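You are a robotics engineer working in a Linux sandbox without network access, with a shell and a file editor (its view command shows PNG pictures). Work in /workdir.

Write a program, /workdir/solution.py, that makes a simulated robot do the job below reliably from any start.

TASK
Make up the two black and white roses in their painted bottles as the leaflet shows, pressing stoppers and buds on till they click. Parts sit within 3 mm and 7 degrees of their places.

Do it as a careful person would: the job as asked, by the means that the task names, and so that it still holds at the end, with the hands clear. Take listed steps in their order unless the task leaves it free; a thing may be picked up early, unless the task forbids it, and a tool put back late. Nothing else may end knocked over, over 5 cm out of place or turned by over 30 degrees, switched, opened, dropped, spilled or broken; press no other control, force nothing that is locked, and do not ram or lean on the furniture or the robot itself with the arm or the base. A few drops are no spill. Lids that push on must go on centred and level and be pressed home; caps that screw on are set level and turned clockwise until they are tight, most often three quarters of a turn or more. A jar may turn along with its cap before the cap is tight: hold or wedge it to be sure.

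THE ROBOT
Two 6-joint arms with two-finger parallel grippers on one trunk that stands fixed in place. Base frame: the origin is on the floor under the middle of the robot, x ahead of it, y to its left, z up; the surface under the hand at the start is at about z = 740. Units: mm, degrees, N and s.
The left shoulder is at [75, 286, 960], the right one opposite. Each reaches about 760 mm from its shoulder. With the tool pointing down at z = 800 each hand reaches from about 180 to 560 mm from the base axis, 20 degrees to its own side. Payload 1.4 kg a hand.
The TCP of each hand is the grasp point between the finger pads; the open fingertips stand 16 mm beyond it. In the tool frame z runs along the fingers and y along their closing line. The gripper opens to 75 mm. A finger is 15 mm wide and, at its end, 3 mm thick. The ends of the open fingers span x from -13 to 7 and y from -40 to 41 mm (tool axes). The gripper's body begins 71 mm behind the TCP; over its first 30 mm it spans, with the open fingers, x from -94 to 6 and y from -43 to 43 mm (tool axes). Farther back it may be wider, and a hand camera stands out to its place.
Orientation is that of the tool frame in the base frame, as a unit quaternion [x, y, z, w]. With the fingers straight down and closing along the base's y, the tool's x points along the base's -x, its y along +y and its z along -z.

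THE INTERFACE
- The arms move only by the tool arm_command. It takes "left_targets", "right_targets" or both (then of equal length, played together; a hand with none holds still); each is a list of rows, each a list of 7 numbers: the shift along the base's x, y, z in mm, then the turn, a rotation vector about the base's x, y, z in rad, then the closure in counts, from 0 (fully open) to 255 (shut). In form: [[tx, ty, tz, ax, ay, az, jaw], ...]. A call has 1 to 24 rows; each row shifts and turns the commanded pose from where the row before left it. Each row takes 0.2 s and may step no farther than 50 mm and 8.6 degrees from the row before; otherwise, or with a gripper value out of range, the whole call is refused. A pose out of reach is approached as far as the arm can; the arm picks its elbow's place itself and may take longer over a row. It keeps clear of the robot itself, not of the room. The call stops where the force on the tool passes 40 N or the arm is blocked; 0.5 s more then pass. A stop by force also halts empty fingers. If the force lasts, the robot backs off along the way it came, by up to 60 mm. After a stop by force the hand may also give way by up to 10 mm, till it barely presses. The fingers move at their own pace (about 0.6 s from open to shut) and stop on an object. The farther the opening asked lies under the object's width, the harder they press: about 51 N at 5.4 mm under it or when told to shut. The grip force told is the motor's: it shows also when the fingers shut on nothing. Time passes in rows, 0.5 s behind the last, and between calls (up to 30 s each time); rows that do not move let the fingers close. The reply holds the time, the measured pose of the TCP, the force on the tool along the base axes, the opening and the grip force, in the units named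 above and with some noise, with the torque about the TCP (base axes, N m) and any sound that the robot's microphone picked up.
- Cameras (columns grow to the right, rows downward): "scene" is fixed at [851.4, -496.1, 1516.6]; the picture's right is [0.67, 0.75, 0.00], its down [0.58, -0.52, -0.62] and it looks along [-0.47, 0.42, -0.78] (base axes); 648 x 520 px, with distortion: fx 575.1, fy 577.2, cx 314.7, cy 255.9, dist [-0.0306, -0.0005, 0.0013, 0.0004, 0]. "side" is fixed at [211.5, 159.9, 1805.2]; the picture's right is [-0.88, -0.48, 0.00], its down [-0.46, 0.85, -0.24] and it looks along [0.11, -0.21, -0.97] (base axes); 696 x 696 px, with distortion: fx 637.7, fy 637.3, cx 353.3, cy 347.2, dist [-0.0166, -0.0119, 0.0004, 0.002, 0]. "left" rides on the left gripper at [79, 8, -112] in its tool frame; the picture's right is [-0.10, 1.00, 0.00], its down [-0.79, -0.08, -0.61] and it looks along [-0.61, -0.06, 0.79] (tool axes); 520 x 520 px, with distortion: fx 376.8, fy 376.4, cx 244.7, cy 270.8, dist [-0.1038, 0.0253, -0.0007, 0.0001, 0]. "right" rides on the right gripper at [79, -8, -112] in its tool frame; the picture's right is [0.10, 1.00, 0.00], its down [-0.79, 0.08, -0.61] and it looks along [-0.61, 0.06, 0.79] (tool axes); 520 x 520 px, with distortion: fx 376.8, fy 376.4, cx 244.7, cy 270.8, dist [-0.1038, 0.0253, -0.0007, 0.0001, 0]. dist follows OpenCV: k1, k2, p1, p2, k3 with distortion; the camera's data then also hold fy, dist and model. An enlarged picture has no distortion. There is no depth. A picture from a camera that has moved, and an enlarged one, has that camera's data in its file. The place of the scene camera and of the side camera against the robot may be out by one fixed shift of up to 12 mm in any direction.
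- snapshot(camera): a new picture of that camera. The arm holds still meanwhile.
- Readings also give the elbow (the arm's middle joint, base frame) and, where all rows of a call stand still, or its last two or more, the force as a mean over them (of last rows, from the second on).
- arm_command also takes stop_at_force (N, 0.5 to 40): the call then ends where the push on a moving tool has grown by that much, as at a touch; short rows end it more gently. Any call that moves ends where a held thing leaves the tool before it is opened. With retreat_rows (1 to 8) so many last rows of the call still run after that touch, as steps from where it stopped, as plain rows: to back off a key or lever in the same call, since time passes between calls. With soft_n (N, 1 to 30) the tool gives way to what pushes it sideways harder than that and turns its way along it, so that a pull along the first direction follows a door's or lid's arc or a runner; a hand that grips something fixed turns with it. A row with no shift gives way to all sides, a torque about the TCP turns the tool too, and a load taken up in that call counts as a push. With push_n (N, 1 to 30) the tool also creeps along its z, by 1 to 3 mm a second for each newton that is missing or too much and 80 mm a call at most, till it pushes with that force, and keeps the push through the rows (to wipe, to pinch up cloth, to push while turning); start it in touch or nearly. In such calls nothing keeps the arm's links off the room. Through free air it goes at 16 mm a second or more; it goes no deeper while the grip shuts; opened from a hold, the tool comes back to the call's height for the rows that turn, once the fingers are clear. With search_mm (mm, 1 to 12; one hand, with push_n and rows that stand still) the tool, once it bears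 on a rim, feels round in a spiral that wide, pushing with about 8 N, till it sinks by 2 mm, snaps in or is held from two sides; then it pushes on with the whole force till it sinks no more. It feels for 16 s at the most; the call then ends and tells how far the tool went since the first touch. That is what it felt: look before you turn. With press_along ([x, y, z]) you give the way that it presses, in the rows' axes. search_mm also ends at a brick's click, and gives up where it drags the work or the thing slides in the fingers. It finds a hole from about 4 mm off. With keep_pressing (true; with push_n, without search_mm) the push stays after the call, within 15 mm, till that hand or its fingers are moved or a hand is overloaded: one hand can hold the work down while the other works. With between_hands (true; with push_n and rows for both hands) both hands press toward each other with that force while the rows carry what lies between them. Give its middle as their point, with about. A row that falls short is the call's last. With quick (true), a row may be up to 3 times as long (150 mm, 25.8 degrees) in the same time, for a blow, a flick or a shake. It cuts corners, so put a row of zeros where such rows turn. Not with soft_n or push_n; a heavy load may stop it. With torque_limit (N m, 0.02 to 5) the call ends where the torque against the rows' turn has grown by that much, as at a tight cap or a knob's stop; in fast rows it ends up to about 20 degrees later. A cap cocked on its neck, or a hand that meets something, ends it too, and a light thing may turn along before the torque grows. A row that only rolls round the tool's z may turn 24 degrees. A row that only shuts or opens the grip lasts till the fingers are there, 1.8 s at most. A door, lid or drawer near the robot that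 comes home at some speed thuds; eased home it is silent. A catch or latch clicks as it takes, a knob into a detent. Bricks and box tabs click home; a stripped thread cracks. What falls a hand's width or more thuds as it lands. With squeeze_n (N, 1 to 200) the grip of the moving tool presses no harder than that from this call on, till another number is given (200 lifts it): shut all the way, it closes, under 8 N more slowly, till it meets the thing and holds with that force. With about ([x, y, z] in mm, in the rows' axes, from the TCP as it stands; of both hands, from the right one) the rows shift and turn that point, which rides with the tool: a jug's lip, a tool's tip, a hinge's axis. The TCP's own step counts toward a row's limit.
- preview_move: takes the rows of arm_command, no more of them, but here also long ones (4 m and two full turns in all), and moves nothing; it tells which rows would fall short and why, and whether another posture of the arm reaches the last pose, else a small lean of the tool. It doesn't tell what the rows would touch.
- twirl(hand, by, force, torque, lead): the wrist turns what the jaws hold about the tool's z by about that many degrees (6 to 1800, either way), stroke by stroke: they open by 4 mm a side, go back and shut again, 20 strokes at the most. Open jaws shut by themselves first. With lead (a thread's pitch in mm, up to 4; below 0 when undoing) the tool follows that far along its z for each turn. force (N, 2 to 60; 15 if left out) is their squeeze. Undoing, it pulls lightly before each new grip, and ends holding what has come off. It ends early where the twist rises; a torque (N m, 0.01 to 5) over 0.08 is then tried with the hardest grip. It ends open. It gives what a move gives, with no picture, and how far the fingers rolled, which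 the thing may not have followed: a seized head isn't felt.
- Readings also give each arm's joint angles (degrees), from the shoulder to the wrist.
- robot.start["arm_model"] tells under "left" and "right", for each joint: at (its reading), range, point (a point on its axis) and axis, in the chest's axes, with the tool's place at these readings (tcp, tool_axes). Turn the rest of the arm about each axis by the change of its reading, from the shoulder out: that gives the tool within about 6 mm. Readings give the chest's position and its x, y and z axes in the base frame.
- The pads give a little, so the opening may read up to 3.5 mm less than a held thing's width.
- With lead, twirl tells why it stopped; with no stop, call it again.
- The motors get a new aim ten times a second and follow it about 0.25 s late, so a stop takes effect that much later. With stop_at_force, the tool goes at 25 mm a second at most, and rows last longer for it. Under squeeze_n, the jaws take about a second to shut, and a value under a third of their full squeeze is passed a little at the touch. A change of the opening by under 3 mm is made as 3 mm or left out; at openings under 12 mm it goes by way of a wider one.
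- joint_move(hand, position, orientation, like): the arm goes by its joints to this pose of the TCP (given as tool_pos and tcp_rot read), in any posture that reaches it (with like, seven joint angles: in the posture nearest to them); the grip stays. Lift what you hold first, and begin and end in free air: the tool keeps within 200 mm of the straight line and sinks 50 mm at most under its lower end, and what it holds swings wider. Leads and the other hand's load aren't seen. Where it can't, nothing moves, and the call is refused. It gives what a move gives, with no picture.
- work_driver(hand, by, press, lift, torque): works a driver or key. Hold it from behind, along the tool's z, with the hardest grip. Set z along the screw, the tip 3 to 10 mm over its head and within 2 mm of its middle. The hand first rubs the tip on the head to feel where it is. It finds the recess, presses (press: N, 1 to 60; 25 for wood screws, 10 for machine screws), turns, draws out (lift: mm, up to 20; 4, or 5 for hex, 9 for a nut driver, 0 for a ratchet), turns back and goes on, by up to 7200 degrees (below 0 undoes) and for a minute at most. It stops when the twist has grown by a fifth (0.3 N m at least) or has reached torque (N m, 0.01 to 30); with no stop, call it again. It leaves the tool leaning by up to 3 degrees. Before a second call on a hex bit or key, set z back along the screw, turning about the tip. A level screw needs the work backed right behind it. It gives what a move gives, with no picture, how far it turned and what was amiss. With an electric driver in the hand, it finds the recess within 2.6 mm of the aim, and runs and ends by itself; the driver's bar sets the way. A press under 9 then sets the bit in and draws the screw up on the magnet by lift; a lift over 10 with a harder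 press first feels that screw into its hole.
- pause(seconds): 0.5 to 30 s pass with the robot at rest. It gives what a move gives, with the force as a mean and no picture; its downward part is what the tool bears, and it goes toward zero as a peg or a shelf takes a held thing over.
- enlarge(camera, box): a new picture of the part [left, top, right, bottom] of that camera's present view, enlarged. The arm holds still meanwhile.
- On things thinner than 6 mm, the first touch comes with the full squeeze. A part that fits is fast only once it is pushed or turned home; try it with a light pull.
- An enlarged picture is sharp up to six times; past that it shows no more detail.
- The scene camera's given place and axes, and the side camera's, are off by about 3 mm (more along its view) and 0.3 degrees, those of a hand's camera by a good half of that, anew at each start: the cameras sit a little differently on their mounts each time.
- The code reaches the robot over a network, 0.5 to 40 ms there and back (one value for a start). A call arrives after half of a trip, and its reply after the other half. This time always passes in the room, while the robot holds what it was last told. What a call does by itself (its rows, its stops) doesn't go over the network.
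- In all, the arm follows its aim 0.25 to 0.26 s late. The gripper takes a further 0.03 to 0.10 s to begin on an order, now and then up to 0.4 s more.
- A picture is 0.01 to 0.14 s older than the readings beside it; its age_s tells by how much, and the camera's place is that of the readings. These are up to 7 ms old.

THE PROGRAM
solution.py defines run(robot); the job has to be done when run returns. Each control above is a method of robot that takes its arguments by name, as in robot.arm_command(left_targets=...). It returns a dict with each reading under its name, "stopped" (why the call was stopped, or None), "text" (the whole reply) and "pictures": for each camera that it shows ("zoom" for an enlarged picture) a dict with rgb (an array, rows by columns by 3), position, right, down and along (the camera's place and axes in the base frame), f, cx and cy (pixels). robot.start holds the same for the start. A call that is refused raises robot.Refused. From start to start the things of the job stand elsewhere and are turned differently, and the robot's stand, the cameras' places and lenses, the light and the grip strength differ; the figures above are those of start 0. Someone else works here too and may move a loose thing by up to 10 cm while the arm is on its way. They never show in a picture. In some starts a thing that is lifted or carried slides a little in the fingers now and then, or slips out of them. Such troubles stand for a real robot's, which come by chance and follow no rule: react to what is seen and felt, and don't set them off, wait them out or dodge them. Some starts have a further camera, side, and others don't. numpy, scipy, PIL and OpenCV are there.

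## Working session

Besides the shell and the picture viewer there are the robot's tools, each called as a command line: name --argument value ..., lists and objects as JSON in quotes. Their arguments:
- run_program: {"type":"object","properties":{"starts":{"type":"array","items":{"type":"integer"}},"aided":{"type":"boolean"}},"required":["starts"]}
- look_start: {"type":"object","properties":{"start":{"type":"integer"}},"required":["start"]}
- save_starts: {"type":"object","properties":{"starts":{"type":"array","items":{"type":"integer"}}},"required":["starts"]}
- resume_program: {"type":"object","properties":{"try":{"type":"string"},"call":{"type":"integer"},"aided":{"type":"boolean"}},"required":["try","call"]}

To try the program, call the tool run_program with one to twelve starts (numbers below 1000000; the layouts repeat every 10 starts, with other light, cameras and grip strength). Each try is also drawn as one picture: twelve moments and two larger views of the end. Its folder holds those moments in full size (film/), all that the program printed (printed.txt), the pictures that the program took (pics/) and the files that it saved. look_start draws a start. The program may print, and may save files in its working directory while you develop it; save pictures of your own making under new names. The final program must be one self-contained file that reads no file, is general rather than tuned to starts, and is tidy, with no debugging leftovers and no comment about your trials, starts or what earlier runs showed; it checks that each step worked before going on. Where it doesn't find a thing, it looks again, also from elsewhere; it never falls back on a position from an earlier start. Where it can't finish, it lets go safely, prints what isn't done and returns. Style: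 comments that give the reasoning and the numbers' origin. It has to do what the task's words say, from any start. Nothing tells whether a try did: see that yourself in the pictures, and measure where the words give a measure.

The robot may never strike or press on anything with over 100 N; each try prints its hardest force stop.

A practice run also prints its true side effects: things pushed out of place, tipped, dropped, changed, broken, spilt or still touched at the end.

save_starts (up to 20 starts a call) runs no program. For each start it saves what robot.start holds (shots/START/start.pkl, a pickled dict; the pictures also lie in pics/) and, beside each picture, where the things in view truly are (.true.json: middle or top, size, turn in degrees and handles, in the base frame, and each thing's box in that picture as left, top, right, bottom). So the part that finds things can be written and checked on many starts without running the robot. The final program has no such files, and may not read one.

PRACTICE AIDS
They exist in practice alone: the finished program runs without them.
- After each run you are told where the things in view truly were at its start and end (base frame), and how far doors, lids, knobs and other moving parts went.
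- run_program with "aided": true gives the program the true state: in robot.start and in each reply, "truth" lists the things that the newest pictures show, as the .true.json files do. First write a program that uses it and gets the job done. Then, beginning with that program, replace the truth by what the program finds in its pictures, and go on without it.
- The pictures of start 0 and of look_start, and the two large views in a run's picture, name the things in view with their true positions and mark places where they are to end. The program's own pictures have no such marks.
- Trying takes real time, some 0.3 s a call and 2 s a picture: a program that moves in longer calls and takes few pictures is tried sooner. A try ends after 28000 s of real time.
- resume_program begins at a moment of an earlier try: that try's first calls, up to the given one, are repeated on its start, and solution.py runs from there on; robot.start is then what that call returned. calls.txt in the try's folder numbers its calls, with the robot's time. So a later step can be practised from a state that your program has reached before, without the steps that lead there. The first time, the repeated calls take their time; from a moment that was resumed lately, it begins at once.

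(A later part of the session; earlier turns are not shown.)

```bash
cd /workdir && cat src/k_find.py src/i_survey.py
```

```text
# --------------------------------------------------------------------------------------
# Finding things. Every view votes with its colours on what fills each small cell of space;
# the outlines of a blob of cells tell which part it may be and how it lies; edges decide.
# --------------------------------------------------------------------------------------

CELL = 4.0
COLOURS = ("black", "white", "green", "pink", "blue", "yellow")
FOUND = 0.33        # the support that tells a part from chance edges, which reach about 0.2
LEAFLET_SLOPE, LEAFLET_WIDTH, LEAFLET_TOP = 60, 420, 1010


def views_of(views, point, radius, count):
    """The nearest views that have a ball round the point free of the robot, from differing sides."""
    ball = point + radius * np.vstack([np.eye(3), -np.eye(3)])
    shown = {}
    for view in views:
        pixels, depth = view.project(ball)
        shown[view] = (view.inside(pixels) & (depth > 50) & (sample(view.clear, pixels) > 0)).mean()
    costs = {view: norm(view.eye - point) / share ** 2 for view, share in shown.items() if share > 0.6}
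    chosen = []
    while costs and len(chosen) < count:
        chosen.append(min(costs, key=costs.get))
        costs = {view: cost * (1 + np.exp(-angle(view.eye - point, chosen[-1].eye - point) / 15))
                 for view, cost in costs.items() if view is not chosen[-1]}
    return chosen


def find_base(base, views):
    """Lay its outline over what looks white at the height of its top, then fit it either way round."""
    points = np.stack(grid(np.arange(230, 640, 12), np.arange(-300, 300, 12), [BASE_TOP]), 1)
    white = seen = 0
    for view in views:
        pixels, depth = view.project(points)
        shown = view.inside(pixels) & (depth > 50) & (sample(view.clear, pixels) > 0)
        white, seen = white + shown * sample(view.mask("white").astype(np.uint8), pixels).astype(int), seen + shown
    points = points[white > 0.55 * seen + 1]
    x, y, yaw = grid(np.arange(280, 590, 6), np.arange(-200, 200, 6), np.arange(-40, 41, 8))
    poses = pose(about(Z, yaw), np.c_[x, y, np.full(len(x), BOARD_TOP)])
    counts = (np.abs(carry(inv(poses), points)[..., :2]) < [45, 95]).all(2).sum(1)
    best = counts >= counts.max() - 1
    middle = np.array([x[best].mean(), y[best].mean(), BOARD_TOP])
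    tries = [Body(BASE.shape, pose(about(Z, yaw[best].mean() + half), middle)) for half in (0, 180)]
    for body in tries:
        fit([body], views_of(views, body.middle, 45, 7), [loose([10, 10, 1], 0.2, 4)], reach=14, starts=60, rounds=5)
    body = max(tries, key=lambda body: body.support)
    note("base", at=body.T[:3, 3], support=[body.support for body in tries])
    if body.support < FOUND:
        raise Trouble("the marble base is not in sight")
    base.T = body.T


def find_leaflet(points):
    """A wedge that holds the leaflet's stand, from the features printed on it."""
    points = points[(points[:, 0] > 560) & (np.abs(points[:, 1]) < 450) & (points[:, 2] > TABLE_TOP + 3)]
    on, normal = flat_patch(points, LEAFLET_SLOPE, 1.5, 8) if len(points) > 12 else (None, None)
    if normal is None:
        return UNSEEN[1]
    middle, along = points[on].mean(0), unit(np.cross(Z, normal))
    up = np.cross(normal, along)
    low, high = np.sort((points[on] - middle) @ along)[[0, -1]]
    ends = min(low - 8, high + 8 - LEAFLET_WIDTH), max(high + 8, low - 8 + LEAFLET_WIDTH)
    foot, top = ((z - middle[2]) / up[2] * up for z in (TABLE_TOP, LEAFLET_TOP))
    note("leaflet", n=on.sum(), foot=middle + foot, span=[low, high], normal=normal * 100)
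    return Solid([middle + end * along + corner for end in ends for corner in (foot, top, top - (top - foot)[2] * Z)])


def blobs(views, known):
    """The colour and the cells of each lump on the bench. known: colours and solids of things
    that are accounted for; where a view shows their colour in their place, it casts no vote."""
    axes = [np.arange(*ends, CELL) for ends in (*REGION.T, (TABLE_TOP + 4, TABLE_TOP + 54))]
    cells = np.stack(grid(*axes), 1).astype(np.float32)
    kinds = len(COLOURS)
    votes = np.zeros((len(cells), 2 * kinds + 2), np.uint8)      # for each colour, void for each, other, unseen
    for view in views:
        code = np.full(view.clear.shape, 2 * kinds, np.uint8)
        for n, colour in enumerate(COLOURS):
            explained = view.cover([solid for own, solid in known if own == colour])
            code[view.mask(colour)] = n + kinds * cv2.dilate(explained, np.ones((5, 5), np.uint8))[view.mask(colour)]
        code[view.clear == 0] = 2 * kinds + 1
        pixels, depth = view.project(cells)
        shown = np.flatnonzero(view.inside(pixels) & (depth > 50) & (depth < 750))
        column, row = pixels[shown].round().astype(int).T
        votes[shown, code[row, column]] += 1
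    total, out = votes[:, :-1].sum(1), []
    for n, colour in enumerate(COLOURS):
        filled = np.flatnonzero((votes[:, n] >= 3) & (votes[:, n] > 0.62 * (total - votes[:, n + kinds])))
        filled = filled[clearance([solid for _, solid in known], cells[filled, None], 0.0, 5.0) > 2]
        block = np.zeros([len(axis) for axis in axes], bool)
        block.flat[filled] = True
        labels = ndimage.label(block, np.ones((3, 3, 3)))[0].ravel()[filled]
        out += [(colour, cells[filled[labels == k]].astype(float)) for k in np.flatnonzero(np.bincount(labels) >= 6)]
    return out


def touching_planes(views, colour, cells, reach):
    """Planes through the cameras that touch the blob's outline in their pictures, as outward
    normals and offsets from the origin."""
    middle, planes = cells.mean(0), []
    ways = ring(1, 0, 12)[:, :2]
    for view in views_of(views, middle, 12, 8):
        pixels, depth = view.project(cells)
        core = np.zeros(view.clear.shape, np.uint8)
        cv2.fillConvexPoly(core, cv2.convexHull(pixels.round().astype(np.int32)), 1)
        near = cv2.distanceTransform(1 - core, cv2.DIST_L2, 3) < reach * view.f / depth.mean()
        mask = (view.mask(colour, reach > 20) & near).astype(np.uint8) * view.clear
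        mask = cv2.morphologyEx(mask, cv2.MORPH_OPEN, np.ones((3, 3)))
        labels = cv2.connectedComponents(mask)[1]
        shown = np.argwhere(np.isin(labels, labels[(core & mask) > 0]))[:, ::-1]
        if len(shown) < 12:
            continue
        tips = shown[(shown @ ways.T).argmax(0)]
        normals = unit(np.cross(view.rays(tips + ways @ [[0, 1], [-1, 0]] + 0.5 * ways), view.rays(tips + 0.5 * ways)))
        # Where the robot or the picture's border cuts the outline off, it is not the thing's own.
        whole = view.inside(tips + 2 * ways) & (sample(view.clear, tips + 2 * ways) > 0)
        planes.append(np.c_[normals, normals @ view.eye][whole])
    return np.vstack(planes + [np.zeros((0, 4))])


def poses_between(kind, planes, middle, rng, count=4):
    """A few differing poses in which a part touches the planes best, each with its misfit.
    Poses in which it can rest are favoured, and the first is always upright."""
    normals, offsets = planes[:, :3], planes[:, 3] - planes[:, :3] @ middle
    rim = kind.rim - kind.shape.middle

    def misfits(R):
        gaps = offsets - ((normals @ R).astype(np.float32) @ rim.T.astype(np.float32)).max(2)
        shift = np.zeros((len(R), 3))
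        for width in (20, 5, 2.5, 1.5):
            weight = 1 / (1 + ((gaps - shift @ normals.T) / width) ** 2)
            H = (weight @ (normals[:, :, None] * normals[:, None]).reshape(-1, 9)).reshape(-1, 3, 3) + 1e-3 * np.eye(3)
            shift = np.linalg.solve(H, ((weight * gaps) @ normals)[..., None])[..., 0]
        favour = 0.25 * (R[:, 2, 2] > 0.98) + 0.12 * ((R[:, 2] @ kind.rests.T).min(1) < -0.98)
        return np.log1p(((gaps - shift @ normals.T) / 1.5) ** 2).mean(1) - favour, shift

    upright = about(Z, np.arange(0, 360, 6))
    R = np.concatenate([upright, Rotation.random(700, random_state=0).as_matrix()])
    costs, out = misfits(R)[0], []
    for _ in range(count):
        best = R[costs[:None if out else len(upright)].argmin()]
        costs[kind.apart(R, best) < 35] = np.inf
        for width in (10, 4):
            tries = turn(rng.normal(size=(60, 3)) * width * (np.arange(60) > 0)[:, None]) @ best
            cost, shift = misfits(tries)
            best = tries[cost.argmin()]
        out.append((cost.min(), pose(best, middle + shift[cost.argmin()] - best @ kind.shape.middle)))
    return out


def stem_poses(bench, views, planes, middle, rng):
    """Only a stem's cap has a colour. So it is tried standing there, and leaning or lying every way."""
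    cost, cap = min(poses_between(CAP, planes, middle, rng), key=lambda option: option[0])
    if cost > 1.5:
        return []
    middle, (yaw, tilt) = carry(cap, CAP.shape.middle), grid(np.arange(0, 360, 7.5), (8, 17, 81, 95, 109))
    R = np.concatenate([[np.eye(3)], about(Z, yaw) @ about(Y, tilt)])
    bodies = [Body(STEM.shape, T) for T in pose(R, middle - R @ CAP.shape.middle)]
    views = views_of(views, middle, 45, 4)
    for body in bodies:
        fit([body], views, [loose(3, 4)], bench.screens(), reach=7, starts=5, rounds=1)
    return [(cost, body.T) for body in sorted(bodies, key=lambda body: -body.support)[:2]]


def fit_part(part, views, others, shift=2.0, tilt=6.0):
    """Fit one part from about its pose. Petals and facets are tried at several turns."""
    period = part.kind.period if part.kind.period < 180 else 0
    tries = [Body(part.shape, part.T @ pose(about(Z, spin)), part.tint) for spin in np.arange(0, period or 1, 20)]
    for body in tries:
        fit([body], views, [loose(shift, tilt, 10, body.T)], others, reach=2 * shift + 1, starts=12)
    best = max(tries, key=lambda body: body.support)
    part.T, part.support, part.supports, part.seen = best.T, best.support, best.supports, best.seen


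def explain(bench, views, colour, cells, kinds, reach, rng):
    """Parts of the given kinds that the blob might be, each fitted to the edges."""
    if not kinds or np.ptp(cells, axis=0).max() > 170:
        return []
    # The cells end below a bottle's neck.
    planes = touching_planes(views, colour, cells, 85 if colour in ("pink", "blue") else reach)
    if len(planes) < 18:
        return []
    options = [(cost, kind, T) for kind in kinds - {STEM} for cost, T in poses_between(kind, planes, cells.mean(0), rng)]
    if STEM in kinds:
        options += [(cost, STEM, T) for cost, T in stem_poses(bench, views, planes, cells.mean(0), rng)]
    options.sort(key=lambda option: option[0])
    guesses = [Part(kind, colour, T) for cost, kind, T in options[:5] if cost < min(options[0][0] + 0.35, 1.5 + reach / 35)]
    for guess in guesses:
        fit_part(guess, views_of(views, guess.middle, 0.7 * guess.shape.radius, 6), bench.screens())
    note("lump", colour=colour, at=cells.mean(0), cells=len(cells), best=str([(o[1].name, round(float(o[0]), 2)) for o in options[:2]]), fits=str([(g.kind.name, round(float(g.support), 2)) for g in guesses]))
    return [guess for guess in guesses if bench.leaflet.distance(guess.middle) > 0]      # the parts are printed on it too


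def caught_poses(bench, part, views, rng):
    """Differing poses of a part that lies anyhow in the petals. Of thousands that reach down past the
    stem's tip without piercing the outer cup, those are taken that are best on its colour."""
    tip = carry(part.host.T, ROD_TOP * Z)
    outer = next(cup for cup in bench.parts if cup.kind is LARGE_CUP and cup.host is part.host).solids()[0]
    R = Rotation.random(60000, random_state=0).as_matrix()
    middles = tip + rng.uniform([-22, -22, -10], [22, 22, 20], (len(R), 3))
    poses = pose(R, middles - R @ part.shape.middle)
    points = carry(poses, part.kind.skin)
    pierce = (points[..., 2] < outer.high[2] - 5) & (outer.distance(points) > 2)
    rows = np.flatnonzero((points[..., 2].min(1) < tip[2] - 2) & ~pierce.any(1))
    scores = sum(sample(view.mask(part.colour, 35).astype(np.float32), view.project(points[rows])[0]).mean(1)
                 for view in views)
    chosen = []
    for _ in range(80):
        i = rows[scores.argmax()]
        chosen.append(poses[i])
        scores[(part.kind.apart(R[rows], R[i]) < 22) & (norm(middles[rows] - middles[i]) < 9)] = 0
    return chosen


def find_at_host(bench, part, views, rng):
    """Look for a part that has left the fingers over its place; it may have slid any part of the way down."""
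    place, travel, screens = bench.place_of(part), bench.travel(part), bench.screens([part])
    poses = [place @ pose(about(Z, spin), height * Z) for height in np.linspace(0, travel, 2 + int(travel / 5))
             for spin in (range(0, 180, 20) if part.kind is SPRIG else [0])]
    if part.kind in (MEDIUM_CUP, SMALL_CUP, BUD):
        poses += caught_poses(bench, part, views, rng)

    def evidence(guess):
        return guess.support * min(guess.seen.mean(), 0.3)

    guesses = [Part(part.kind, part.colour, T) for T in poses]
    for guess in guesses:
        fit([guess], views, [loose(3, 10)], screens, reach=7, starts=6, rounds=2)
    guesses = sorted(guesses, key=evidence)[-8:]
    for guess in guesses:
        fit_part(guess, views, screens)
    best = max(guesses, key=evidence)
    note("at host", best, *views, support=[guess.support for guess in guesses], seen=best.seen, off=step_to(place, best.T)[:3], tilt=angle(best.T[:3, 2], Z), axis=10 * best.T[:3, 2])
    if best.support > 1.2 * FOUND and best.seen.mean() > 0.12:
        part.T = best.T


def find_parts(bench, views, wanted):
    """Look for the wanted parts in the views; those not found are left without a pose."""
    rng = np.random.default_rng(0)
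    for part in wanted:
        # Most are where they were last seen, or in their holders.
        holder = HOLDERS.get((part.kind, part.colour))
        if part.T is None and holder:
            part.T = bench.board @ pose(p=holder)
        if part.T is not None:
            near = views_of(views, part.middle, min(20, 0.7 * part.shape.radius), 6)
            fit_part(part, near, bench.screens([part]), 1.5, 1.5)
            note("as before", part, support=part.support)
            part.T = part.T if part.support > FOUND * (1 if holder else 1.2) else None
    known = [("white", bench.leaflet)] + [(part.colour, solid) for part in bench.standing() for solid in part.solids()]
    lumps = blobs(views, known)
    # Thin leaves fill no cells, so for what is still missing the outline is followed farther out.
    for reach in (14, 40):
        guesses = []
        for lump in lumps:
            kinds = {part.kind for part in wanted if part.T is None and part.colour == lump[0]}
            guesses += [(guess, lump) for guess in explain(bench, views, *lump, kinds, reach, rng)]
        for guess, lump in sorted(guesses, key=lambda entry: -entry[0].support):
            free = [part for part in wanted if part.T is None and (part.kind, part.colour) == (guess.kind, guess.colour)]
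            if free and guess.support > FOUND and any(lump is other for other in lumps):
                free[0].T, free[0].support = guess.T, guess.support
                lumps = [other for other in lumps
                         if other is not lump and norm(other[1].mean(0) - guess.middle) > 0.7 * guess.shape.radius]
    # Of two like parts, the one that lies farther left goes on the left rose.
    for one, two in itertools.combinations([part for part in wanted if part.T is not None], 2):
        if str(one) == str(two) and one.middle[1] < two.middle[1]:
            one.T, two.T = two.T, one.T
    # Whatever else is big enough to be real is kept clear of. Blobs come out too large and too
    # tall, and those along the near border are the floor beyond the table's edge.
    boxes = [box(*np.percentile(cells, [3, 97], 0).T.clip(None, 780) + [0, 0.1]) for _, cells in lumps if len(cells) > 400]
    middles = np.array([part.middle for part in bench.standing()])
    bench.clutter = [solid for solid in boxes if solid.distance(middles).min() > 25 and solid.low[0] > REGION[0, 0]]


# --------------------------------------------------------------------------------------
# The survey: pictures of the whole bench from both hands, for calibrating and for finding.
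# --------------------------------------------------------------------------------------

REGION = np.array([[235, -480], [770, 480]])        # where things of the job can lie
# Till it has been looked at, the bench counts as solid up to the top of the tallest part, and
# the leaflet as standing at its nearest.
UNSEEN = [box((200, 1200), (-900, 900), (0, 875)),
          Solid([(x, y, z) for x, z in ((620, 740), (770, 1010), (1100, 1010), (1100, 740)) for y in (-350, 350)])]


def survey_postures(arm, space, count, focus, rng):
    """Postures that between them show all of the arm's half of the bench from several sides,
    and the surroundings of the focus best."""
    targets = rng.uniform([280, -40, 760], [700, 420, 760], (12000, 3)) * [1, arm.side, 1]
    q, cameras = arm.vantages(targets, (240, 380), rng)
    keep = np.flatnonzero(cameras[:, 2, 3] > 960)
    keep = keep[space.gaps(q[keep]) > 20]
    q, cameras = q[keep], cameras[keep]
    x, y = grid(np.arange(*REGION[:, 0], 40), np.arange(-60, REGION[1, 1], 40))
    cells = np.c_[x, y * arm.side, np.full(len(x), 760)]
    seen = carry(inv(cameras), cells)
    across, down = np.moveaxis(seen[..., :2] / np.maximum(seen[..., 2:], 1), -1, 0)
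    clear = (down > -0.66) & (np.abs(across) < 0.6) & ((down < -0.12) | (np.abs(across) < 0.22) & (down < 0.3))
    sights = unit(cameras[:, None, :3, 3] - cells)
    worth = clear * (sights[..., 2] > 0.5) * np.minimum(330 / norm(seen), 1) ** 2
    worth *= np.where(norm((cells - focus)[:, :2]) < 110, 3, 1)
    chosen, novelty = [], np.ones(len(q))
    for _ in range(count):
        best = np.argmax(worth.sum(1) * novelty)
        chosen.append(q[best])
        worth *= np.where(clear[best], 0.7 * np.minimum(0.2 + angle(sights, sights[best]) / 40, 1), 1)
        novelty = np.minimum(novelty, norm(q - q[best]) / 70)
    tour = [arm.q]
    while chosen:
        tour.append(chosen.pop(int(np.abs(np.array(chosen) - tour[-1]).max(1).argmin())))
    return tour[1:]


def survey(arms, solids, count, focus, rng):
    views = []
    for arm, other in (arms, arms[::-1]):
        other.go(Space(other, solids, arm).path(PARKED, rng), 0)
        space = Space(arm, solids, other)
        for q in survey_postures(arm, space, count, focus, rng):
            arm.go(space.path(q, rng))
            views.append(arm.look())
    return views
```

```bash
cd /workdir && for s in 170 176 181 173 178 177; do echo "== $s"; grep -E "TROUBLE|FORCED|shuffle|at host|survey|replan" runs/032_start$s/log.txt | sed -e 's/where=.*//' -e 's/support=\[[^]]*\]//' | cut -c1-175; done; free -g
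```

```text
== 170
  80  129.6 survey  
 711 1250.8 FORCED DROP white large cup off=7.0 
 713 1258.2 TROUBLE  what=Trouble('the white large cup slipped out of the fingers') 
 720 1275.0 at host white large cup  seen=[0.62,0.73,0.77] off=[1.1,-4.6,-1.0] tilt=8.2 axis=[0.9,1.1,9.9] #84
 787 1413.2 survey  missing=[] 
 808 1473.9 shuffle white large cup to=[4.6,-0.7,0.5] 
 845 1552.8 TROUBLE  what=Trouble('the white large cup is not where it should be') 
 910 1665.9 survey  missing=[] 
 930 1711.0 shuffle white large cup to=[-7.3,3.7,0.5] 
 964 1787.4 TROUBLE  what=Trouble('the white large cup slid in the fingers to where it is thinner') 
 965 1789.6 TROUBLE  what=Trouble('the white large cup slipped out of the fingers') 
1029 1923.3 survey  missing=[] 
1065 2042.5 TROUBLE  what=Trouble('the white large cup is not where it should be') 
1130 2181.6 survey  missing=[] 
1361 2660.9 TROUBLE  what=Trouble('the black small cup slipped out of the fingers') 
1427 2810.0 survey  missing=[] 
1575 3121.3 TROUBLE  what=Trouble('the white bud is not where it should be') 
1641 3259.7 survey  missing=[] 
1667 3328.5 FORCED DROP white bud off=6.0 
1669 3333.6 TROUBLE  what=Trouble('the white bud slipped out of the fingers') 
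1676 3350.5 at host white bud  seen=[0.23,0.49,0.34] off=[9.1,-11.2,-0.5] tilt=59.3 axis=[0.7,8.6,5.1] #158
1743 3507.7 survey  missing=['white bud'] 
1743 3507.7 TROUBLE  what=Trouble('the white bud is not in sight') 
1751 3541.6 at host white bud  seen=[0.36,0.64,0.56] off=[-1.1,-0.6,6.0] tilt=37.4 axis=[1.4,5.9,7.9] #159
== 176
  81  138.9 survey  
 546  905.2 FORCED DROP green sleeve off=3.0 
 548  909.7 TROUBLE  what=Trouble('the green sleeve slipped out of the fingers') 
 557  931.2 at host green sleeve  seen=[0.7,0.63,0.4] off=[0.0,-1.7,64.2] tilt=36.3 axis=[-2.3,5.5,8.1] #60
 676 1145.3 FORCED DROP green calyx off=6.0 
 678 1150.4 TROUBLE  what=Trouble('the green calyx slipped out of the fingers') 
 687 1173.0 at host green calyx  seen=[0.7,0.71,0.68] off=[-1.3,-0.0,-0.4] tilt=6.8 axis=[1.2,0.2,9.9] #78
 751 1288.8 survey  missing=[] 
 765 1359.7 TROUBLE  what=Trouble('the fingers did not close on the green calyx') 
 770 1373.2 TROUBLE  what=Trouble('the green calyx is not where it should be') 
 837 1497.0 survey  missing=[] 
 858 1581.0 shuffle green calyx to=[77.8,-3.0,17.3] 
 887 1640.9 shuffle green calyx to=[3.0,2.7,6.8] 
 890 1643.8 TROUBLE  what=Trouble('the green calyx slipped out of the fingers') 
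 956 1772.7 survey  missing=[] 
 976 1854.7 shuffle green calyx to=[4.6,-1.4,-0.3] 
1008 1925.4 shuffle green calyx to=[2.2,1.6,0.7] 
1058 2033.1 TROUBLE  what=Trouble('the green calyx is not where it should be') 
1124 2159.6 survey  missing=[] 
1497 2870.7 TROUBLE  what=Trouble('the black small cup is not where it should be') 
1564 2994.8 survey  missing=[] 
== 181
  81  134.2 survey  
 487  842.8 survey  missing=['green leaf sprig', 'white small cup'] 
 487  842.8 TROUBLE  what=Trouble('the green leaf sprig is not in sight') 
 555 1010.4 survey  missing=[] 
 901 1662.8 FORCED DROP black medium cup off=9.0 
 903 1669.2 TROUBLE  what=Trouble('the black medium cup slipped out of the fingers') 
 911 1691.7 at host black medium cup  seen=[0.55,0.67,0.67] off=[16.3,9.4,12.4] tilt=2.8 axis=[0.2,-0.4,10.0] #92
1053 1993.5 FORCED DROP black small cup off=3.0 
1055 1999.8 TROUBLE  what=Trouble('the black small cup slipped out of the fingers') 
1062 2019.5 at host black small cup  seen=[0.49,0.43,0.74] off=[-1.9,-1.1,15.7] tilt=60.9 axis=[1.6,-8.6,4.9] #115
1130 2198.9 survey  missing=['black small cup'] 
1130 2198.9 TROUBLE  what=Trouble('the black small cup is not in sight') 
1137 2226.6 at host black small cup  seen=[0.53,0.47,0.76] off=[-1.0,-0.0,15.0] tilt=48.9 axis=[0.9,-7.5,6.6] #116
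== 173
  80  139.8 survey  
 402  719.1 TROUBLE  what=Trouble('the fingers cannot get round the green leaf sprig') 
 424  783.0 TROUBLE  what=Trouble('the fingers cannot get round the green leaf sprig') 
 825 1530.7 TROUBLE  what=Trouble('the black medium cup is not where it should be') 
 889 1651.4 survey  missing=[] 
1069 2024.6 shuffle black bud to=[48.8,0.1,9.5] 
== 178
  81  139.0 survey  
 140  281.5 TROUBLE  what=Trouble('the pink bottle slipped out of the fingers') 
 204  394.8 survey  missing=[] 
 992 1796.8 TROUBLE  what=Trouble('the white medium cup is not where it should be') 
1059 1929.1 survey  missing=[] 
== 177
  82  142.3 survey  
 740 1265.9 FORCED DROP black large cup off=14.0 
 742 1273.2 TROUBLE  what=Trouble('the black large cup slipped out of the fingers') 
 750 1291.9 at host black large cup  seen=[0.62,0.79,0.73] off=[2.0,3.3,28.7] tilt=5.4 axis=[-0.5,-0.8,10.0] #88
 815 1416.8 survey  missing=[] 
 926 1631.7 TROUBLE  what=Trouble('the white medium cup is not where it should be') 
 990 1749.1 survey  missing=[] 
1149 2061.8 FORCED DROP black bud off=14.0 
1151 2066.7 TROUBLE  what=Trouble('the black bud slipped out of the fingers') 
1158 2083.4 at host black bud  seen=[0.2,0.32,0.39] off=[7.0,22.1,8.0] tilt=123.3 axis=[-4.2,-7.2,-5.5] #128
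1222 2211.6 survey  missing=[] 
               total        used        free      shared  buff/cache   available
Mem:               3           0           3           0           0           3
Swap:              0           0           0
```

```bash
cd /workdir && cat tmp/t159.py; cat tmp/t83.py | head -30; cat src/d_solid.py | sed -n 1,70p; ls -la runs/032_start175/pics | tail -8
```

```text
from t158 import *
import dev
ims=[]
for s,c,pick in ((153,867,(0,1,2,3)),(163,1213,(0,1,2,3))):
    V=surveys(s,c);pt=np.array([482,89,980.]);vs=views_of(V,pt,25,5);vs=[vs[i] for i in pick]
    (job,_),=ck(s,c,c,'031');p=next(p for p in job.bench.parts if not p.done)
    for k in range(2):
        p.T=None;t=time.time();find_at_host(job.bench,p,vs,job.rng);print(s,p,None if p.T is None else p.middle,'%.0fs'%(time.time()-t))
    for v in vs:
        o=overlay(v,[p],job.bench.standing([p]))
        (x,y),d=[a[0] for a in v.project(pt[None])];h=int(v.f*55/d);im=cv2.getRectSubPix(o,(2*h,2*h),(float(x),float(y)));ims.append(cv2.resize(im,(360,360)))
sheet(ims,cols=4)
from dev import *
import dev
def ck(s,lo,hi,run='*'):
    d=pickle.load(open(sorted(glob.glob(f'/workdir/runs/{run}_start{s}'))[-1]+'/survey.pkl','rb'))
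    class U(Up):
        def persistent_load(s,p): return Fake(d['start']) if p=='robot' else super().persistent_load(p)
    return [U(open(f,'rb')).load() for f in cks(s,run) if lo<=int(f.split('/')[-1][:-4])<=hi]
if __name__=='__main__':
  for s,lo,hi in ((83,532,532),(83,625,625),(73,430,430),(73,523,523)):
    for job,c in ck(s,lo,hi,'027'):
        p=next(p for p in job.bench.parts if not p.done);pl=job.plan
        def room(g,op):
            hand=hand_spheres(op,1);return clearance(p.kind.hulls[1:],carry(g,hand[:,:3]),hand[:,3])
        print(s,c,'failed plan: room %.1f'%room(pl.grasp[None],pl.opening)[0],'tip',carry(pl.grasp,11*Z).round(1),p.middle.round())
        P=job.planner(p)
        for arm,hold,g,op,cost in P.grips():
            r=np.array([room(x[None],o)[0] for x,o in zip(g,op)]);i=np.argsort(-r)[:3]
            print('  ',arm.name,hold.heights,len(g),'room best',r[i].round(1),'cost',cost[i].round(),'cheapest',cost.min().round(),r[cost.argmin()].round(1))
        for k in range(2):
            t=time.time();pl=P.plan();print('   plan room %.1f'%room(pl.grasp[None],pl.opening)[0],pl.opening,carry(pl.grasp,11*Z).round(1),'pitch %d'%np.degrees(np.arctan2(pl.grasp[2,0],-pl.grasp[2,2])),'%.0fs'%(time.time()-t))

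# --------------------------------------------------------------------------------------
# Solids, for keeping clear of things and for knowing what hides what.
# --------------------------------------------------------------------------------------

class Solid:
    """A convex solid, held as its corners and its bounding planes."""

    def __init__(self, corners, planes=None):
        self.corners = np.asarray(corners, float)
        if planes is None:
            planes = ConvexHull(self.corners).equations
            planes = planes[np.unique(planes.round(3), axis=0, return_index=True)[1]]
        self.planes = planes
        self.low, self.high = self.corners.min(0), self.corners.max(0)

    def at(self, T):
        return Solid(carry(T, self.corners), self.planes @ inv(T))

    def distance(self, points):
        """Signed distance; beside an edge it is on the short side, which is the safe one."""
        return (points @ self.planes[:, :3].T + self.planes[:, 3]).max(-1)

    def hides(self, eye, points, margin=0.0):
        """Which lines of sight pass through the solid, grown by the margin."""
        start = self.planes[:, :3] @ eye + self.planes[:, 3] - margin
        slope = (points - eye) @ self.planes[:, :3].T
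        cut = -start / np.where(np.abs(slope) < 1e-9, 1e-9, slope)
        enter = np.where(slope < -1e-9, cut, 0).max(-1)
        leave = np.where(slope >= -1e-9, cut, 1).min(-1)
        return np.maximum(enter, 0) < np.minimum(leave, 1)


def box(xs, ys, zs):
    return Solid(list(itertools.product(xs, ys, zs)))


def ring(radius, z, count=12, centre=(0, 0)):
    around = np.linspace(0, 2 * np.pi, count, endpoint=False)
    return np.c_[centre[0] + radius * np.cos(around), centre[1] + radius * np.sin(around), np.full(count, z)]


def turned(profile, centre=(0, 0), count=12):
    """The convex solid of revolution round z through the (radius, z) pairs."""
    return Solid(np.vstack([ring(r, z, count, centre) for r, z in profile]))


def clearance(solids, points, radii, far=30.0):
    """The least gap (up to far) between any solid and spheres; points: (..., spheres, 3)."""
    flat = points.reshape(-1, 3)
    reach = np.broadcast_to(radii, points.shape[:-1]).ravel()
    gap = np.full(len(flat), far, float)
    if len(flat):
        x, y, z = np.ascontiguousarray(flat.T)
        pad = far + np.max(radii)
        low, high = flat.min(0) - pad, flat.max(0) + pad
        for solid in solids:
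            if (solid.low > high).any() or (solid.high < low).any():
                continue
            a, b = solid.low - pad, solid.high + pad
            near = np.flatnonzero((z < b[2]) & (z > a[2]) & (y > a[1]) & (y < b[1]) & (x > a[0]) & (x < b[0]))
            gap[near] = np.minimum(gap[near], solid.distance(flat[near]) - reach[near])
    return gap.reshape(points.shape[:-1]).min(-1)


# The gripper in its tool frame, measured in the other hand's pictures. A finger is a
# triangle with a straight edge on the camera's side, and it thickens toward its root.
TIP = 16.0
FINGER_DEPTH = [0, 32, 57, 75, 84]                  # from the tip
FINGER_THICK = [2.2, 7.4, 17, 24, 24]
-rw-r--r-- 1 agent agent    192 Jan  1  1970 983_zoom.json
-rw-r--r-- 1 agent agent 291259 Jan  1  1970 983_zoom.png
-rw-r--r-- 1 agent agent    198 Jan  1  1970 992_zoom.json
-rw-r--r-- 1 agent agent 352252 Jan  1  1970 992_zoom.png
-rw-r--r-- 1 agent agent    198 Jan  1  1970 994_zoom.json
-rw-r--r-- 1 agent agent 322785 Jan  1  1970 994_zoom.png
-rw-r--r-- 1 agent agent    200 Jan  1  1970 997_zoom.json
-rw-r--r-- 1 agent agent 325022 Jan  1  1970 997_zoom.png
```

```bash
cd /workdir && cat tmp/dev.py | head -60; cat src/g_fit.py | sed -n 95,211p; grep -n "def sample" -A12 src/*.py
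```

```text
import os,sys,glob;os.environ['OPENBLAS_NUM_THREADS']='1'
exec(compile(open('/workdir/solution.py').read(),'/workdir/solution.py','exec'))
np.set_printoptions(precision=2,suppress=True,linewidth=200)
def last(s='*',n=0): return sorted(glob.glob(f'/workdir/runs/*_start{s}'))[-1-n]
class Fake:
    def __init__(s,start): s.start=start
class FA:
    def __init__(s,name): s.name=name;s.q=s.slack=None;s.balance=np.ones(3)
    def solids(s): return []
def mkview(d,arms):
    v=View(dict(rgb=d['rgb'],f=d['K'][0,0],fy=d['K'][1,1],cx=d['K'][0,2],cy=d['K'][1,2]),d['T'],arms[d['arm']])
    v.q=d['q'];v.screens=[Solid(c) for c in d['screens']]
    return v
def sheet(ims,fn='a.png',cols=3):
    ims=list(ims)
    while len(ims)%cols: ims.append(ims[0]*0)
    cv2.imwrite('/workdir/tmp/'+fn,np.vstack([np.hstack(ims[i:i+cols]) for i in range(0,len(ims),cols)])[...,::-1])
def load(n,run='021'):
    d=pickle.load(open(glob.glob(f'/workdir/runs/{run}_start{n}/survey.pkl')[0],'rb'))
    arms={n:FA(n) for n in('left','right')};views=[mkview(v,arms) for v in d['views']];T=[];balance_colours(arms.values(),views)
    for t in d.get('truth',[]):
        if not any(u['name']==t['name'] and norm(np.array(u['centre'])-t['centre'])<8 for u in T): T.append(t)
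    return d,views,d['P'],T
def cks(s,run='*'): return sorted(glob.glob(sorted(glob.glob(f'/workdir/runs/{run}_start{s}'))[-1]+'/ck/*.pkl'),key=lambda f:int(f.split('/')[-1][:-4]))
    tangents = unit(view.project(points + 0.1 * ways)[0] - pixels)
    normals -= (normals * tangents).sum(1)[:, None] * tangents
    pixel, normals = 0.1 / norm(normals), unit(normals)
    span = int(np.clip(reach / np.median(pixel), 5, 90))
    spots = pixels[:, None] + np.arange(-span, span + 1)[:, None] * normals[:, None]
    xx, xy, yy = np.moveaxis(sample(view.slopes, spots), -1, 0) * view.inside(spots)
    nx, ny = normals.T[..., None].astype(np.float32)
    power = np.maximum(nx * nx * xx + 2 * nx * ny * xy + ny * ny * yy, 0)
    before, here, after = (np.sqrt(power[:, cut]) for cut in (slice(-2), slice(1, -1), slice(2, None)))
    peak = (here > before) & (here >= after) & (here > 0.6) & (power > 0.8 * (xx + yy))[:, 1:-1]
    where = np.arange(1 - span, span) + (after - before) / np.maximum(4 * here - 2 * before - 2 * after, 1e-6)
    strength = np.where(peak, here ** 2 / (1 + here ** 2), 0)
    if colour:
        mask, aside = view.mask(colour, 35).astype(np.float32), ((1.7 + 0.3 / pixel)[:, None] * normals)[:, None]
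        strength *= 0.25 + 0.75 * sample(mask, spots + aside)[:, 1:-1]
    best = np.argsort(-strength * (1 - 0.3 * np.abs(np.linspace(-1, 1, 2 * span - 1))), 1)[:, :7]
    return (across, np.take_along_axis(where, best, 1).clip(-span, span) * pixel[:, None],
            np.take_along_axis(strength, best, 1), pixel)


def likely_shifts(across, where, strength, reach):
    """The three sideways shifts at which an outline meets most edges, and their odds. Where edges
    run side by side, small steps from the expected place would end on the wrong ones."""
    steps = np.linspace(-reach, reach, 25, dtype=np.float32)
    shifts = np.stack(grid(steps, steps), 1)
    off = where.astype(np.float32) - (shifts @ across.T.astype(np.float32))[..., None]
    near = np.maximum(1 - (off / max(0.7, reach / 7)) ** 2, 0)
    score = (strength.astype(np.float32) * near).max(2).mean(1) - 0.03 * (norm(shifts) / reach) ** 2
    score = score.reshape(25, 25).astype(np.float32)
    score = np.where(score == cv2.dilate(score, np.ones((3, 3))), score, -1).ravel()
    best = np.argsort(-score)[:3]
    odds = np.exp(8 * score[best].astype(float))
    return shifts[best], odds / odds.sum()


def fit(bodies, views, spreads, others=(), reach=4.0, starts=20, rounds=3):
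    """Move the bodies till their edges lie on those in the views.

    spreads: for each body, how far off it may be (6 x 6 covariance of a nudge about its middle).
    Each view may also be off sideways by its own doubt; the bodies share that, so they are found
    more exactly against each other than against the room. Leaves on each body its support (the
    share of its outline that met an edge, less the share that would by chance), and for each view
    that share (supports) and how much of the outline was in it (seen). Returns how far the bodies
    appear shifted in each view.
    """
    rng = np.random.default_rng(0)
    pairs = list(itertools.product(range(len(bodies)), range(len(views))))
    # The unknowns: a nudge for each body, a slip for each view, and a depth for each pair of them.
    slips = 6 * len(bodies)
    depths = slips + 2 * len(views)
    spread = block_diag(*spreads, *[view.doubt ** 2 * np.eye(2) for view in views], np.eye(len(pairs)))
    moved = np.zeros(len(spread))
    for body in bodies:
        body.support, body.supports, body.seen = 0.0, np.zeros(len(views)), np.zeros(len(views))
    for count in range(rounds):
        rows, guesses = [], []
        for n, (b, v) in enumerate(pairs):
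            body, view = bodies[b], views[v]
            points, ways = body.outline(view, [*others, *(other for other in bodies if other is not body)])
            if len(points) < 8:
                continue
            # Apparent size says little of distance: 0.1 mm in the model is 3% of the stem's radius.
            sight = points.mean(0) - view.eye
            girth = np.sqrt(max(np.linalg.eigvalsh(np.cov(np.cross(points, unit(sight)).T))[1], 9))
            spread[depths + n, depths + n] = 1 + (0.12 * norm(sight) / girth) ** 2
            axes, own = np.c_[view.T[:3, :2], unit(sight)], [slips + 2 * v, slips + 2 * v + 1, depths + n]
            across, where, strength, pixel = nearby_edges(view, points + axes @ moved[own], ways, reach, body.tint)
            note("slip", body, view, axes @ moved[own])
            A = np.zeros((len(points), len(spread)))
            A[:, 6 * b:6 * b + 6] = np.c_[across, np.radians(np.cross(points - body.middle, across))]
            A[:, own] = across @ axes
            fine = np.hypot(0.55 * pixel, 0.1 + 0.002 * body.shape.radius)
            rows.append((A, where, strength, fine, np.full(len(A), n), np.maximum(reach, 5 * pixel)))
            shifts, odds = likely_shifts(across[::2] @ axes[:, :2], where[::2], strength[::2], reach)
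            guesses.append(shifts[np.r_[0, rng.choice(3, 60, p=odds)]] @ (across @ axes[:, :2]).T)
        if not rows:
            break
        A, where, strength, fine, pair, span = map(np.concatenate, zip(*rows))
        firm, squares = np.linalg.inv(spread), (A[:, :, None] * A[:, None]).reshape(len(A), -1)
        # Several starts, each narrowing from its own width: the present poses, poses scattered as
        # far as the search reaches, and those that give the likely shifts in all views.
        x = rng.multivariate_normal(0 * moved, spread, starts if count == 0 else 4)
        x *= np.minimum(1, 0.5 * reach / np.maximum((x @ A.T).std(1), 1e-6))[:, None]
        x[:2] = 0
        wide = np.r_[0.05, 0.5, rng.uniform(0.1, 0.4, len(x) - 2)] * reach
        guesses = np.hstack(guesses)
        guesses = guesses[np.sort(np.unique(guesses @ rng.normal(size=len(A)), return_index=True)[1])[:starts]]
        x = np.vstack([x, np.linalg.solve(A.T @ A + firm, (guesses @ A - moved @ firm).T).T])
        wide = np.r_[wide, np.full(len(guesses), 0.1 * reach)][:, None]
        for step in range(14):
            width = np.maximum(fine, wide * 0.75 ** step * (step < 12))
            off = where - (x @ A.T)[..., None]
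            like = strength * np.exp(-0.5 * (off / width[..., None]) ** 2)
            total = like.sum(2)
            # Neighbouring points err alike, so some eight of them count as one measurement.
            weight = 1 / (0.15 + total) / width ** 2 / 8
            H = ((weight * total) @ squares).reshape(len(x), len(moved), -1) + firm
            pull = (weight * (like * off).sum(2)) @ A - (x + moved) @ firm
            x += np.linalg.solve(H, pull[..., None])[..., 0]
        best = np.argmax(np.log1p(total / 0.3).sum(1) / 8 - 0.5 * (((x + moved) @ firm) * (x + moved)).sum(1))
        moved += x[best]
        met = (strength * (np.abs(off[best]) < 2 * fine[:, None])).max(1) - np.minimum(strength.sum(1) * fine / span, 0.5)
        met, seen = (np.bincount(pair, weights, len(pairs)).reshape(len(bodies), -1) for weights in (met, None))
        for b, body in enumerate(bodies):
            step = x[best, 6 * b:6 * b + 6]
            body.T = nudged(body.T, np.r_[step[:3] + (np.eye(3) - turn(step[3:])) @ (body.middle - body.T[:3, 3]), step[3:]])
            body.support, body.supports = met[b].sum() / max(seen[b].sum(), 40), met[b] / np.maximum(seen[b], 20)
            body.seen = seen[b] / 300
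        reach = max(0.6 * reach, 2.0)
    return [view.T[:3, :2] @ slip for view, slip in zip(views, moved[slips:depths].reshape(-1, 2))]


def loose(shift, tilt, spin=None, T=np.eye(4)):
    """A covariance of so many mm (one number, or one for each axis of T) and degrees."""
    sizes = np.r_[np.ones(3) * shift, np.ones(2) * tilt, tilt if spin is None else spin]
    axes = block_diag(T[:3, :3], T[:3, :3])
    return axes @ np.diag(sizes ** 2.0) @ axes.T
src/a_geom.py:208:def sample(image, pixels):
src/a_geom.py-209-    """Bilinear samples of an image at an array of pixels."""
src/a_geom.py-210-    flat = np.asarray(pixels, np.float32).reshape(-1, 2)
src/a_geom.py-211-    padded = np.concatenate([flat, np.zeros((-len(flat) % 256 or 256, 2), np.float32)])
src/a_geom.py-212-    out = cv2.remap(image, padded.reshape(-1, 256, 2), None, cv2.INTER_LINEAR,
src/a_geom.py-213-                    borderMode=cv2.BORDER_REPLICATE)
src/a_geom.py-214-    return out.reshape((-1,) + image.shape[2:])[:len(flat)].reshape(pixels.shape[:-1] + image.shape[2:])
src/a_geom.py-215-
```

```bash
cd /workdir && for s in 170 181 172 174 177; do echo "== $s"; grep -A14 "FORCED DROP.*\(bud\|small\)" runs/032_start$s/log.txt | grep -vE " (settled|lined|down|compare|survey|as before|base) " | sed -e 's/where=.*//' | cut -c1-200 | head -22; done; echo; tail -14 runs/032_start170/log.txt | cut -c1-200
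```

```text
== 170
1667 3328.5 FORCED DROP white bud off=6.0 
1669 3333.6 TROUBLE  what=Trouble('the white bud slipped out of the fingers') 
1669 3333.6 attempt white bud 
1676 3350.5 at host white bud support=[0.18,0.22,0.2,0.18,0.17,0.2,0.2,0.21] seen=[0.23,0.49,0.34] off=[9.1,-11.2,-0.5] tilt=59.3 axis=[0.7,8.6,5.1] #158
1743 3507.7 TROUBLE  what=Trouble('the white bud is not in sight') 
1743 3507.7 attempt white bud 
1751 3541.6 at host white bud support=[0.31,0.23,0.34,0.47,0.37,0.45,0.48,0.46] seen=[0.36,0.64,0.56] off=[-1.1,-0.6,6.0] tilt=37.4 axis=[1.4,5.9,7.9] #159
1751 3541.6 plan white bud arm=left pitch=-34.5 width=17.0 opening=33.0 drop=0.5 cost=21.3 goal=[427.6,-51.5,947.2] tilt=0.4 
1754 3567.0 approach white bud support=0.34 seen=[0.57] moved=[0.4,0.7,-0.1,0.9,-0.5,1.5] #160
1758 3576.3 at grasp  miss=[-0.4,-0.3,0.8,-0.1,0.1,0.2] 
1759 3579.6 shut  gap=16.0 grip=14.1 
1761 3581.9 grip white bud support=[0.42,0.42] seen=[0.46] moved=[-0.5,-0.1,-1.0,0.7,1.2,-0.4] gap=16.0 #161
== 181
1053 1993.5 FORCED DROP black small cup off=3.0 
1055 1999.8 TROUBLE  what=Trouble('the black small cup slipped out of the fingers') 
1055 1999.8 attempt black small cup 
1062 2019.5 at host black small cup support=[0.26,0.29,0.24,0.28,0.26,0.25,0.26,0.25] seen=[0.49,0.43,0.74] off=[-1.9,-1.1,15.7] tilt=60.9 axis=[1.6,-8.6,4.9] #115
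1130 2198.9 TROUBLE  what=Trouble('the black small cup is not in sight') 
1130 2198.9 attempt black small cup 
1137 2226.6 at host black small cup support=[0.26,0.24,0.24,0.23,0.29,0.59,0.33,0.6] seen=[0.53,0.47,0.76] off=[-1.0,-0.0,15.0] tilt=48.9 axis=[0.9,-7.5,6.6] #116
1137 2226.6 check black small cup off=[-1.0,-0.0,15.0,48.6,5.2,-0.4] tilt=48.9 
1137 2226.6 plan black small cup arm=right pitch=-25.6 width=29.8 opening=45.8 drop=8.5 cost=24.6 goal=[436.5,-56.9,938.5] tilt=0.5 
1140 2257.8 approach black small cup support=0.58 seen=[0.55] moved=[1.1,-0.5,-0.1,-0.4,0.0,0.2] #117
1145 2266.5 at grasp  miss=[-0.4,0.2,0.8,0.8,-0.3,0.6] 
== 172
 985 1743.7 FORCED DROP white small cup off=8.0 
 987 1749.1 TROUBLE  what=Trouble('the white small cup slipped out of the fingers') 
 987 1749.1 attempt white small cup 
 994 1765.1 at host white small cup support=[0.29,0.3,0.33,0.65,0.65,0.64,0.65,0.64] seen=[0.42,0.76,0.52] off=[-2.8,-4.3,16.5] tilt=28.2 axis=[0.4,-4.7,8.8] #113
 994 1765.1 check white small cup off=[-2.8,-4.3,16.5,27.5,2.2,0.0] tilt=28.2 
 994 1765.1 plan white small cup arm=right pitch=-35.7 width=29.8 opening=45.8 drop=8.5 cost=27.6 goal=[413.4,46.8,959.6] tilt=0.6 
 997 1791.9 approach white small cup support=0.6 seen=[0.53] moved=[0.0,1.1,0.0,0.1,0.3,0.2] #114
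1006 1804.7 at grasp  miss=[-0.2,0.7,1.0,0.3,0.3,0.8] 
1007 1808.1 shut  gap=27.8 grip=5.0 
1009 1810.0 grip white small cup support=[0.52,0.52] seen=[0.41] moved=[0.3,0.3,-0.1,-0.3,0.1,1.2] gap=27.8 #115
--
1102 1983.6 FORCED DROP black bud off=0.0 
1104 1988.4 TROUBLE  what=Trouble('the black bud slipped out of the fingers') 
1104 1988.4 attempt black bud 
1113 2014.3 at host black bud support=[0.47,0.35,0.5,0.49,0.5,0.49,0.49,0.49] seen=[0.42,0.63,0.56] off=[0.1,2.5,-0.1] tilt=1.3 axis=[0.1,-0.2,10.0] #131
1113 2014.3 plan black bud arm=left pitch=-28.3 width=17.0 opening=33.0 drop=0.5 cost=19.1 goal=[413.4,46.7,968.8] tilt=0.6 
1115 2030.0 approach black bud support=0.5 seen=[0.5] moved=[0.3,0.2,-0.1,-0.4,0.1,0.1] #132
1122 2041.8 at grasp  miss=[-0.2,0.5,0.4,0.9,-0.5,-0.1] 
1123 2045.1 shut  gap=15.9 grip=15.3 
1125 2047.3 grip black bud support=[0.61,0.61] seen=[0.46] moved=[-0.7,0.8,-0.8,-0.4,0.7,0.0] gap=15.9 #133
1145 2077.1 dipped  force=[-2.0,1.2,0.0] off=[-0.8,0.3,3.4,0.9,0.3,0.0] passed=True 
1157 2098.6 landed  off=[3.9,-3.0,0.7,0.2,-0.1,0.5] gap=15.4 
== 174
1177 2231.8 FORCED DROP white bud off=9.0 
1179 2236.9 TROUBLE  what=Trouble('the white bud slipped out of the fingers') 
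1179 2236.9 attempt white bud 
1187 2255.5 at host white bud support=[0.31,0.3,0.57,0.47,0.49,0.6,0.6,0.6] seen=[0.56,0.55,0.63] off=[-7.4,4.9,15.2] tilt=70.6 axis=[9.2,-2.1,3.3] #134
1187 2255.5 plan white bud arm=right pitch=-91.6 width=17.0 opening=33.0 drop=None cost=56.7 goal=[374.9,-349.4,757.9] tilt=89.5 
1189 2290.7 approach white bud support=0.59 seen=[0.55] moved=[-1.2,-0.2,0.3,0.6,1.1,-0.1] #135
1191 2294.8 at grasp  miss=[0.1,-0.8,0.3,0.3,0.0,0.0] 
1192 2298.1 shut  gap=16.0 grip=14.8 
1194 2300.7 grip white bud support=[0.66,0.66] seen=[0.48] moved=[-0.5,0.7,0.2,-0.5,-1.0,1.3] gap=16.2 #136
1201 2315.7 attempt white bud 
1209 2335.3 inspect white bud support=[0.7,0.49] moved=[0.2,2.6,-0.1] tilt=89.9 #137
1209 2335.3 plan white bud arm=right pitch=-68.0 width=17.0 opening=33.0 drop=0.5 cost=28.8 goal=[445.6,-114.4,947.8] tilt=1.5 
1212 2342.4 approach white bud support=0.74 seen=[0.52] moved=[-0.0,0.3,0.2,-0.3,0.3,-0.1] #138
1216 2349.6 at grasp  miss=[-0.2,0.3,-0.6,-0.0,-0.1,-0.3] 
1217 2352.9 shut  gap=16.2 grip=11.4 
== 177
1149 2061.8 FORCED DROP black bud off=14.0 
1151 2066.7 TROUBLE  what=Trouble('the black bud slipped out of the fingers') 
1151 2066.7 attempt black bud 
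1158 2083.4 at host black bud support=[0.2,0.22,0.19,0.2,0.19,0.21,0.21,0.23] seen=[0.2,0.32,0.39] off=[7.0,22.1,8.0] tilt=123.3 axis=[-4.2,-7.2,-5.5] #128
1231 2243.2 inspect black bud support=[0.68,0.5] moved=[-0.1,-1.1,0.3] tilt=89.9 #129
1231 2243.2 plan black bud arm=left pitch=41.4 width=17.0 opening=33.0 drop=None cost=32.9 goal=[397.0,205.1,749.7] tilt=0.0 
1234 2265.1 approach black bud support=0.49 seen=[0.73] moved=[-0.1,0.2,-0.5,1.0,1.1,0.3] #130
1237 2271.2 at grasp  miss=[0.2,-0.6,-0.3,0.9,-0.1,0.6] 
1238 2274.5 shut  gap=16.0 grip=15.5 
1240 2277.1 grip black bud support=[0.42,0.42] seen=[0.65] moved=[0.6,0.4,0.1,0.6,-0.3,0.8] gap=16.0 #131
1248 2295.2 attempt black bud 
1257 2312.6 inspect black bud support=[0.45,0.42] moved=[-0.2,1.8,-1.1] tilt=0.8 #132

1758 3576.3 at grasp  miss=[-0.4,-0.3,0.8,-0.1,0.1,0.2] 
1759 3579.6 shut  gap=16.0 grip=14.1 
1761 3581.9 grip white bud support=[0.42,0.42] seen=[0.46] moved=[-0.5,-0.1,-1.0,0.7,1.2,-0.4] gap=16.0 #161
1766 3593.0 compare white bud support=[[0.44,0.84],[0.39,0.71],[0.58,0.59]] seen=[[0.46,0.18],[0.05,0.09],[0.35,0.42]] fits=1.0 moved=[0.4,-0.0,-0.1,-0.3,0.4,-0.3] host=[0.7,0.8,0.9,0.2,0.0,0.0] slip=
1781 3618.0 settled  ok=False miss=[-0.3,-0.0,-0.6,0.7,0.9,-0.5] 
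1783 3618.0 compare white bud support=[[0.53,0.79],[0.0,0.0],[0.55,0.59]] seen=[[0.46,0.17],[0.0,0.0],[0.34,0.4]] fits=1.0 moved=[-0.1,0.1,0.1,0.1,0.2,-0.0] host=[0.1,0.4,-0.1,0.0,0.0,-0.0] slip=[-0.4
1783 3618.0 lined  miss=[-0.5,-0.3,2.1,0.7,1.0,0.0] aim=[-0.5,-0.3,0.0] 
1784 3620.8 dipped  force=[-2.7,1.2,0.2] off=[-0.5,-0.3,2.1,0.7,1.0,0.0] passed=True 
1796 3642.7 landed  off=[2.7,-1.5,0.1,-0.1,0.0,-0.2] gap=15.4 
1796 3642.7 press  levers=[-0.4,484.4,359.5,107.7,-10.1,1.4] q=[45.6,28.8,71.9,40.0,93.9,5.8] 
1797 3643.9 push  force=4.0 felt=[2.8,-2.3,6.5] moved=[-0.7,-0.6,0.5] drift=[-0.7,-0.6] steer=[0.0,0.0] 
1798 3645.1 click  off=[0.7,-2.2,-0.7,0.1,0.2,-0.1] force=[2.4,-2.2,8.4] gap=15.4 
1804 3655.2 compare white bud support=[[0.49,0.47],[0.0,0.0],[0.56,0.57]] seen=[[0.45,0.58],[0.0,0.0],[0.35,0.44]] fits=1.0 moved=[0.1,-0.6,0.6,-0.0,0.3,3.7] host=[0.4,-0.5,0.1,0.1,0.1,-0.0] slip=[-0.
1804 3655.2 check white bud off=[-0.3,-0.1,0.4,-0.1,0.2,0.0] tilt=0.3 
```

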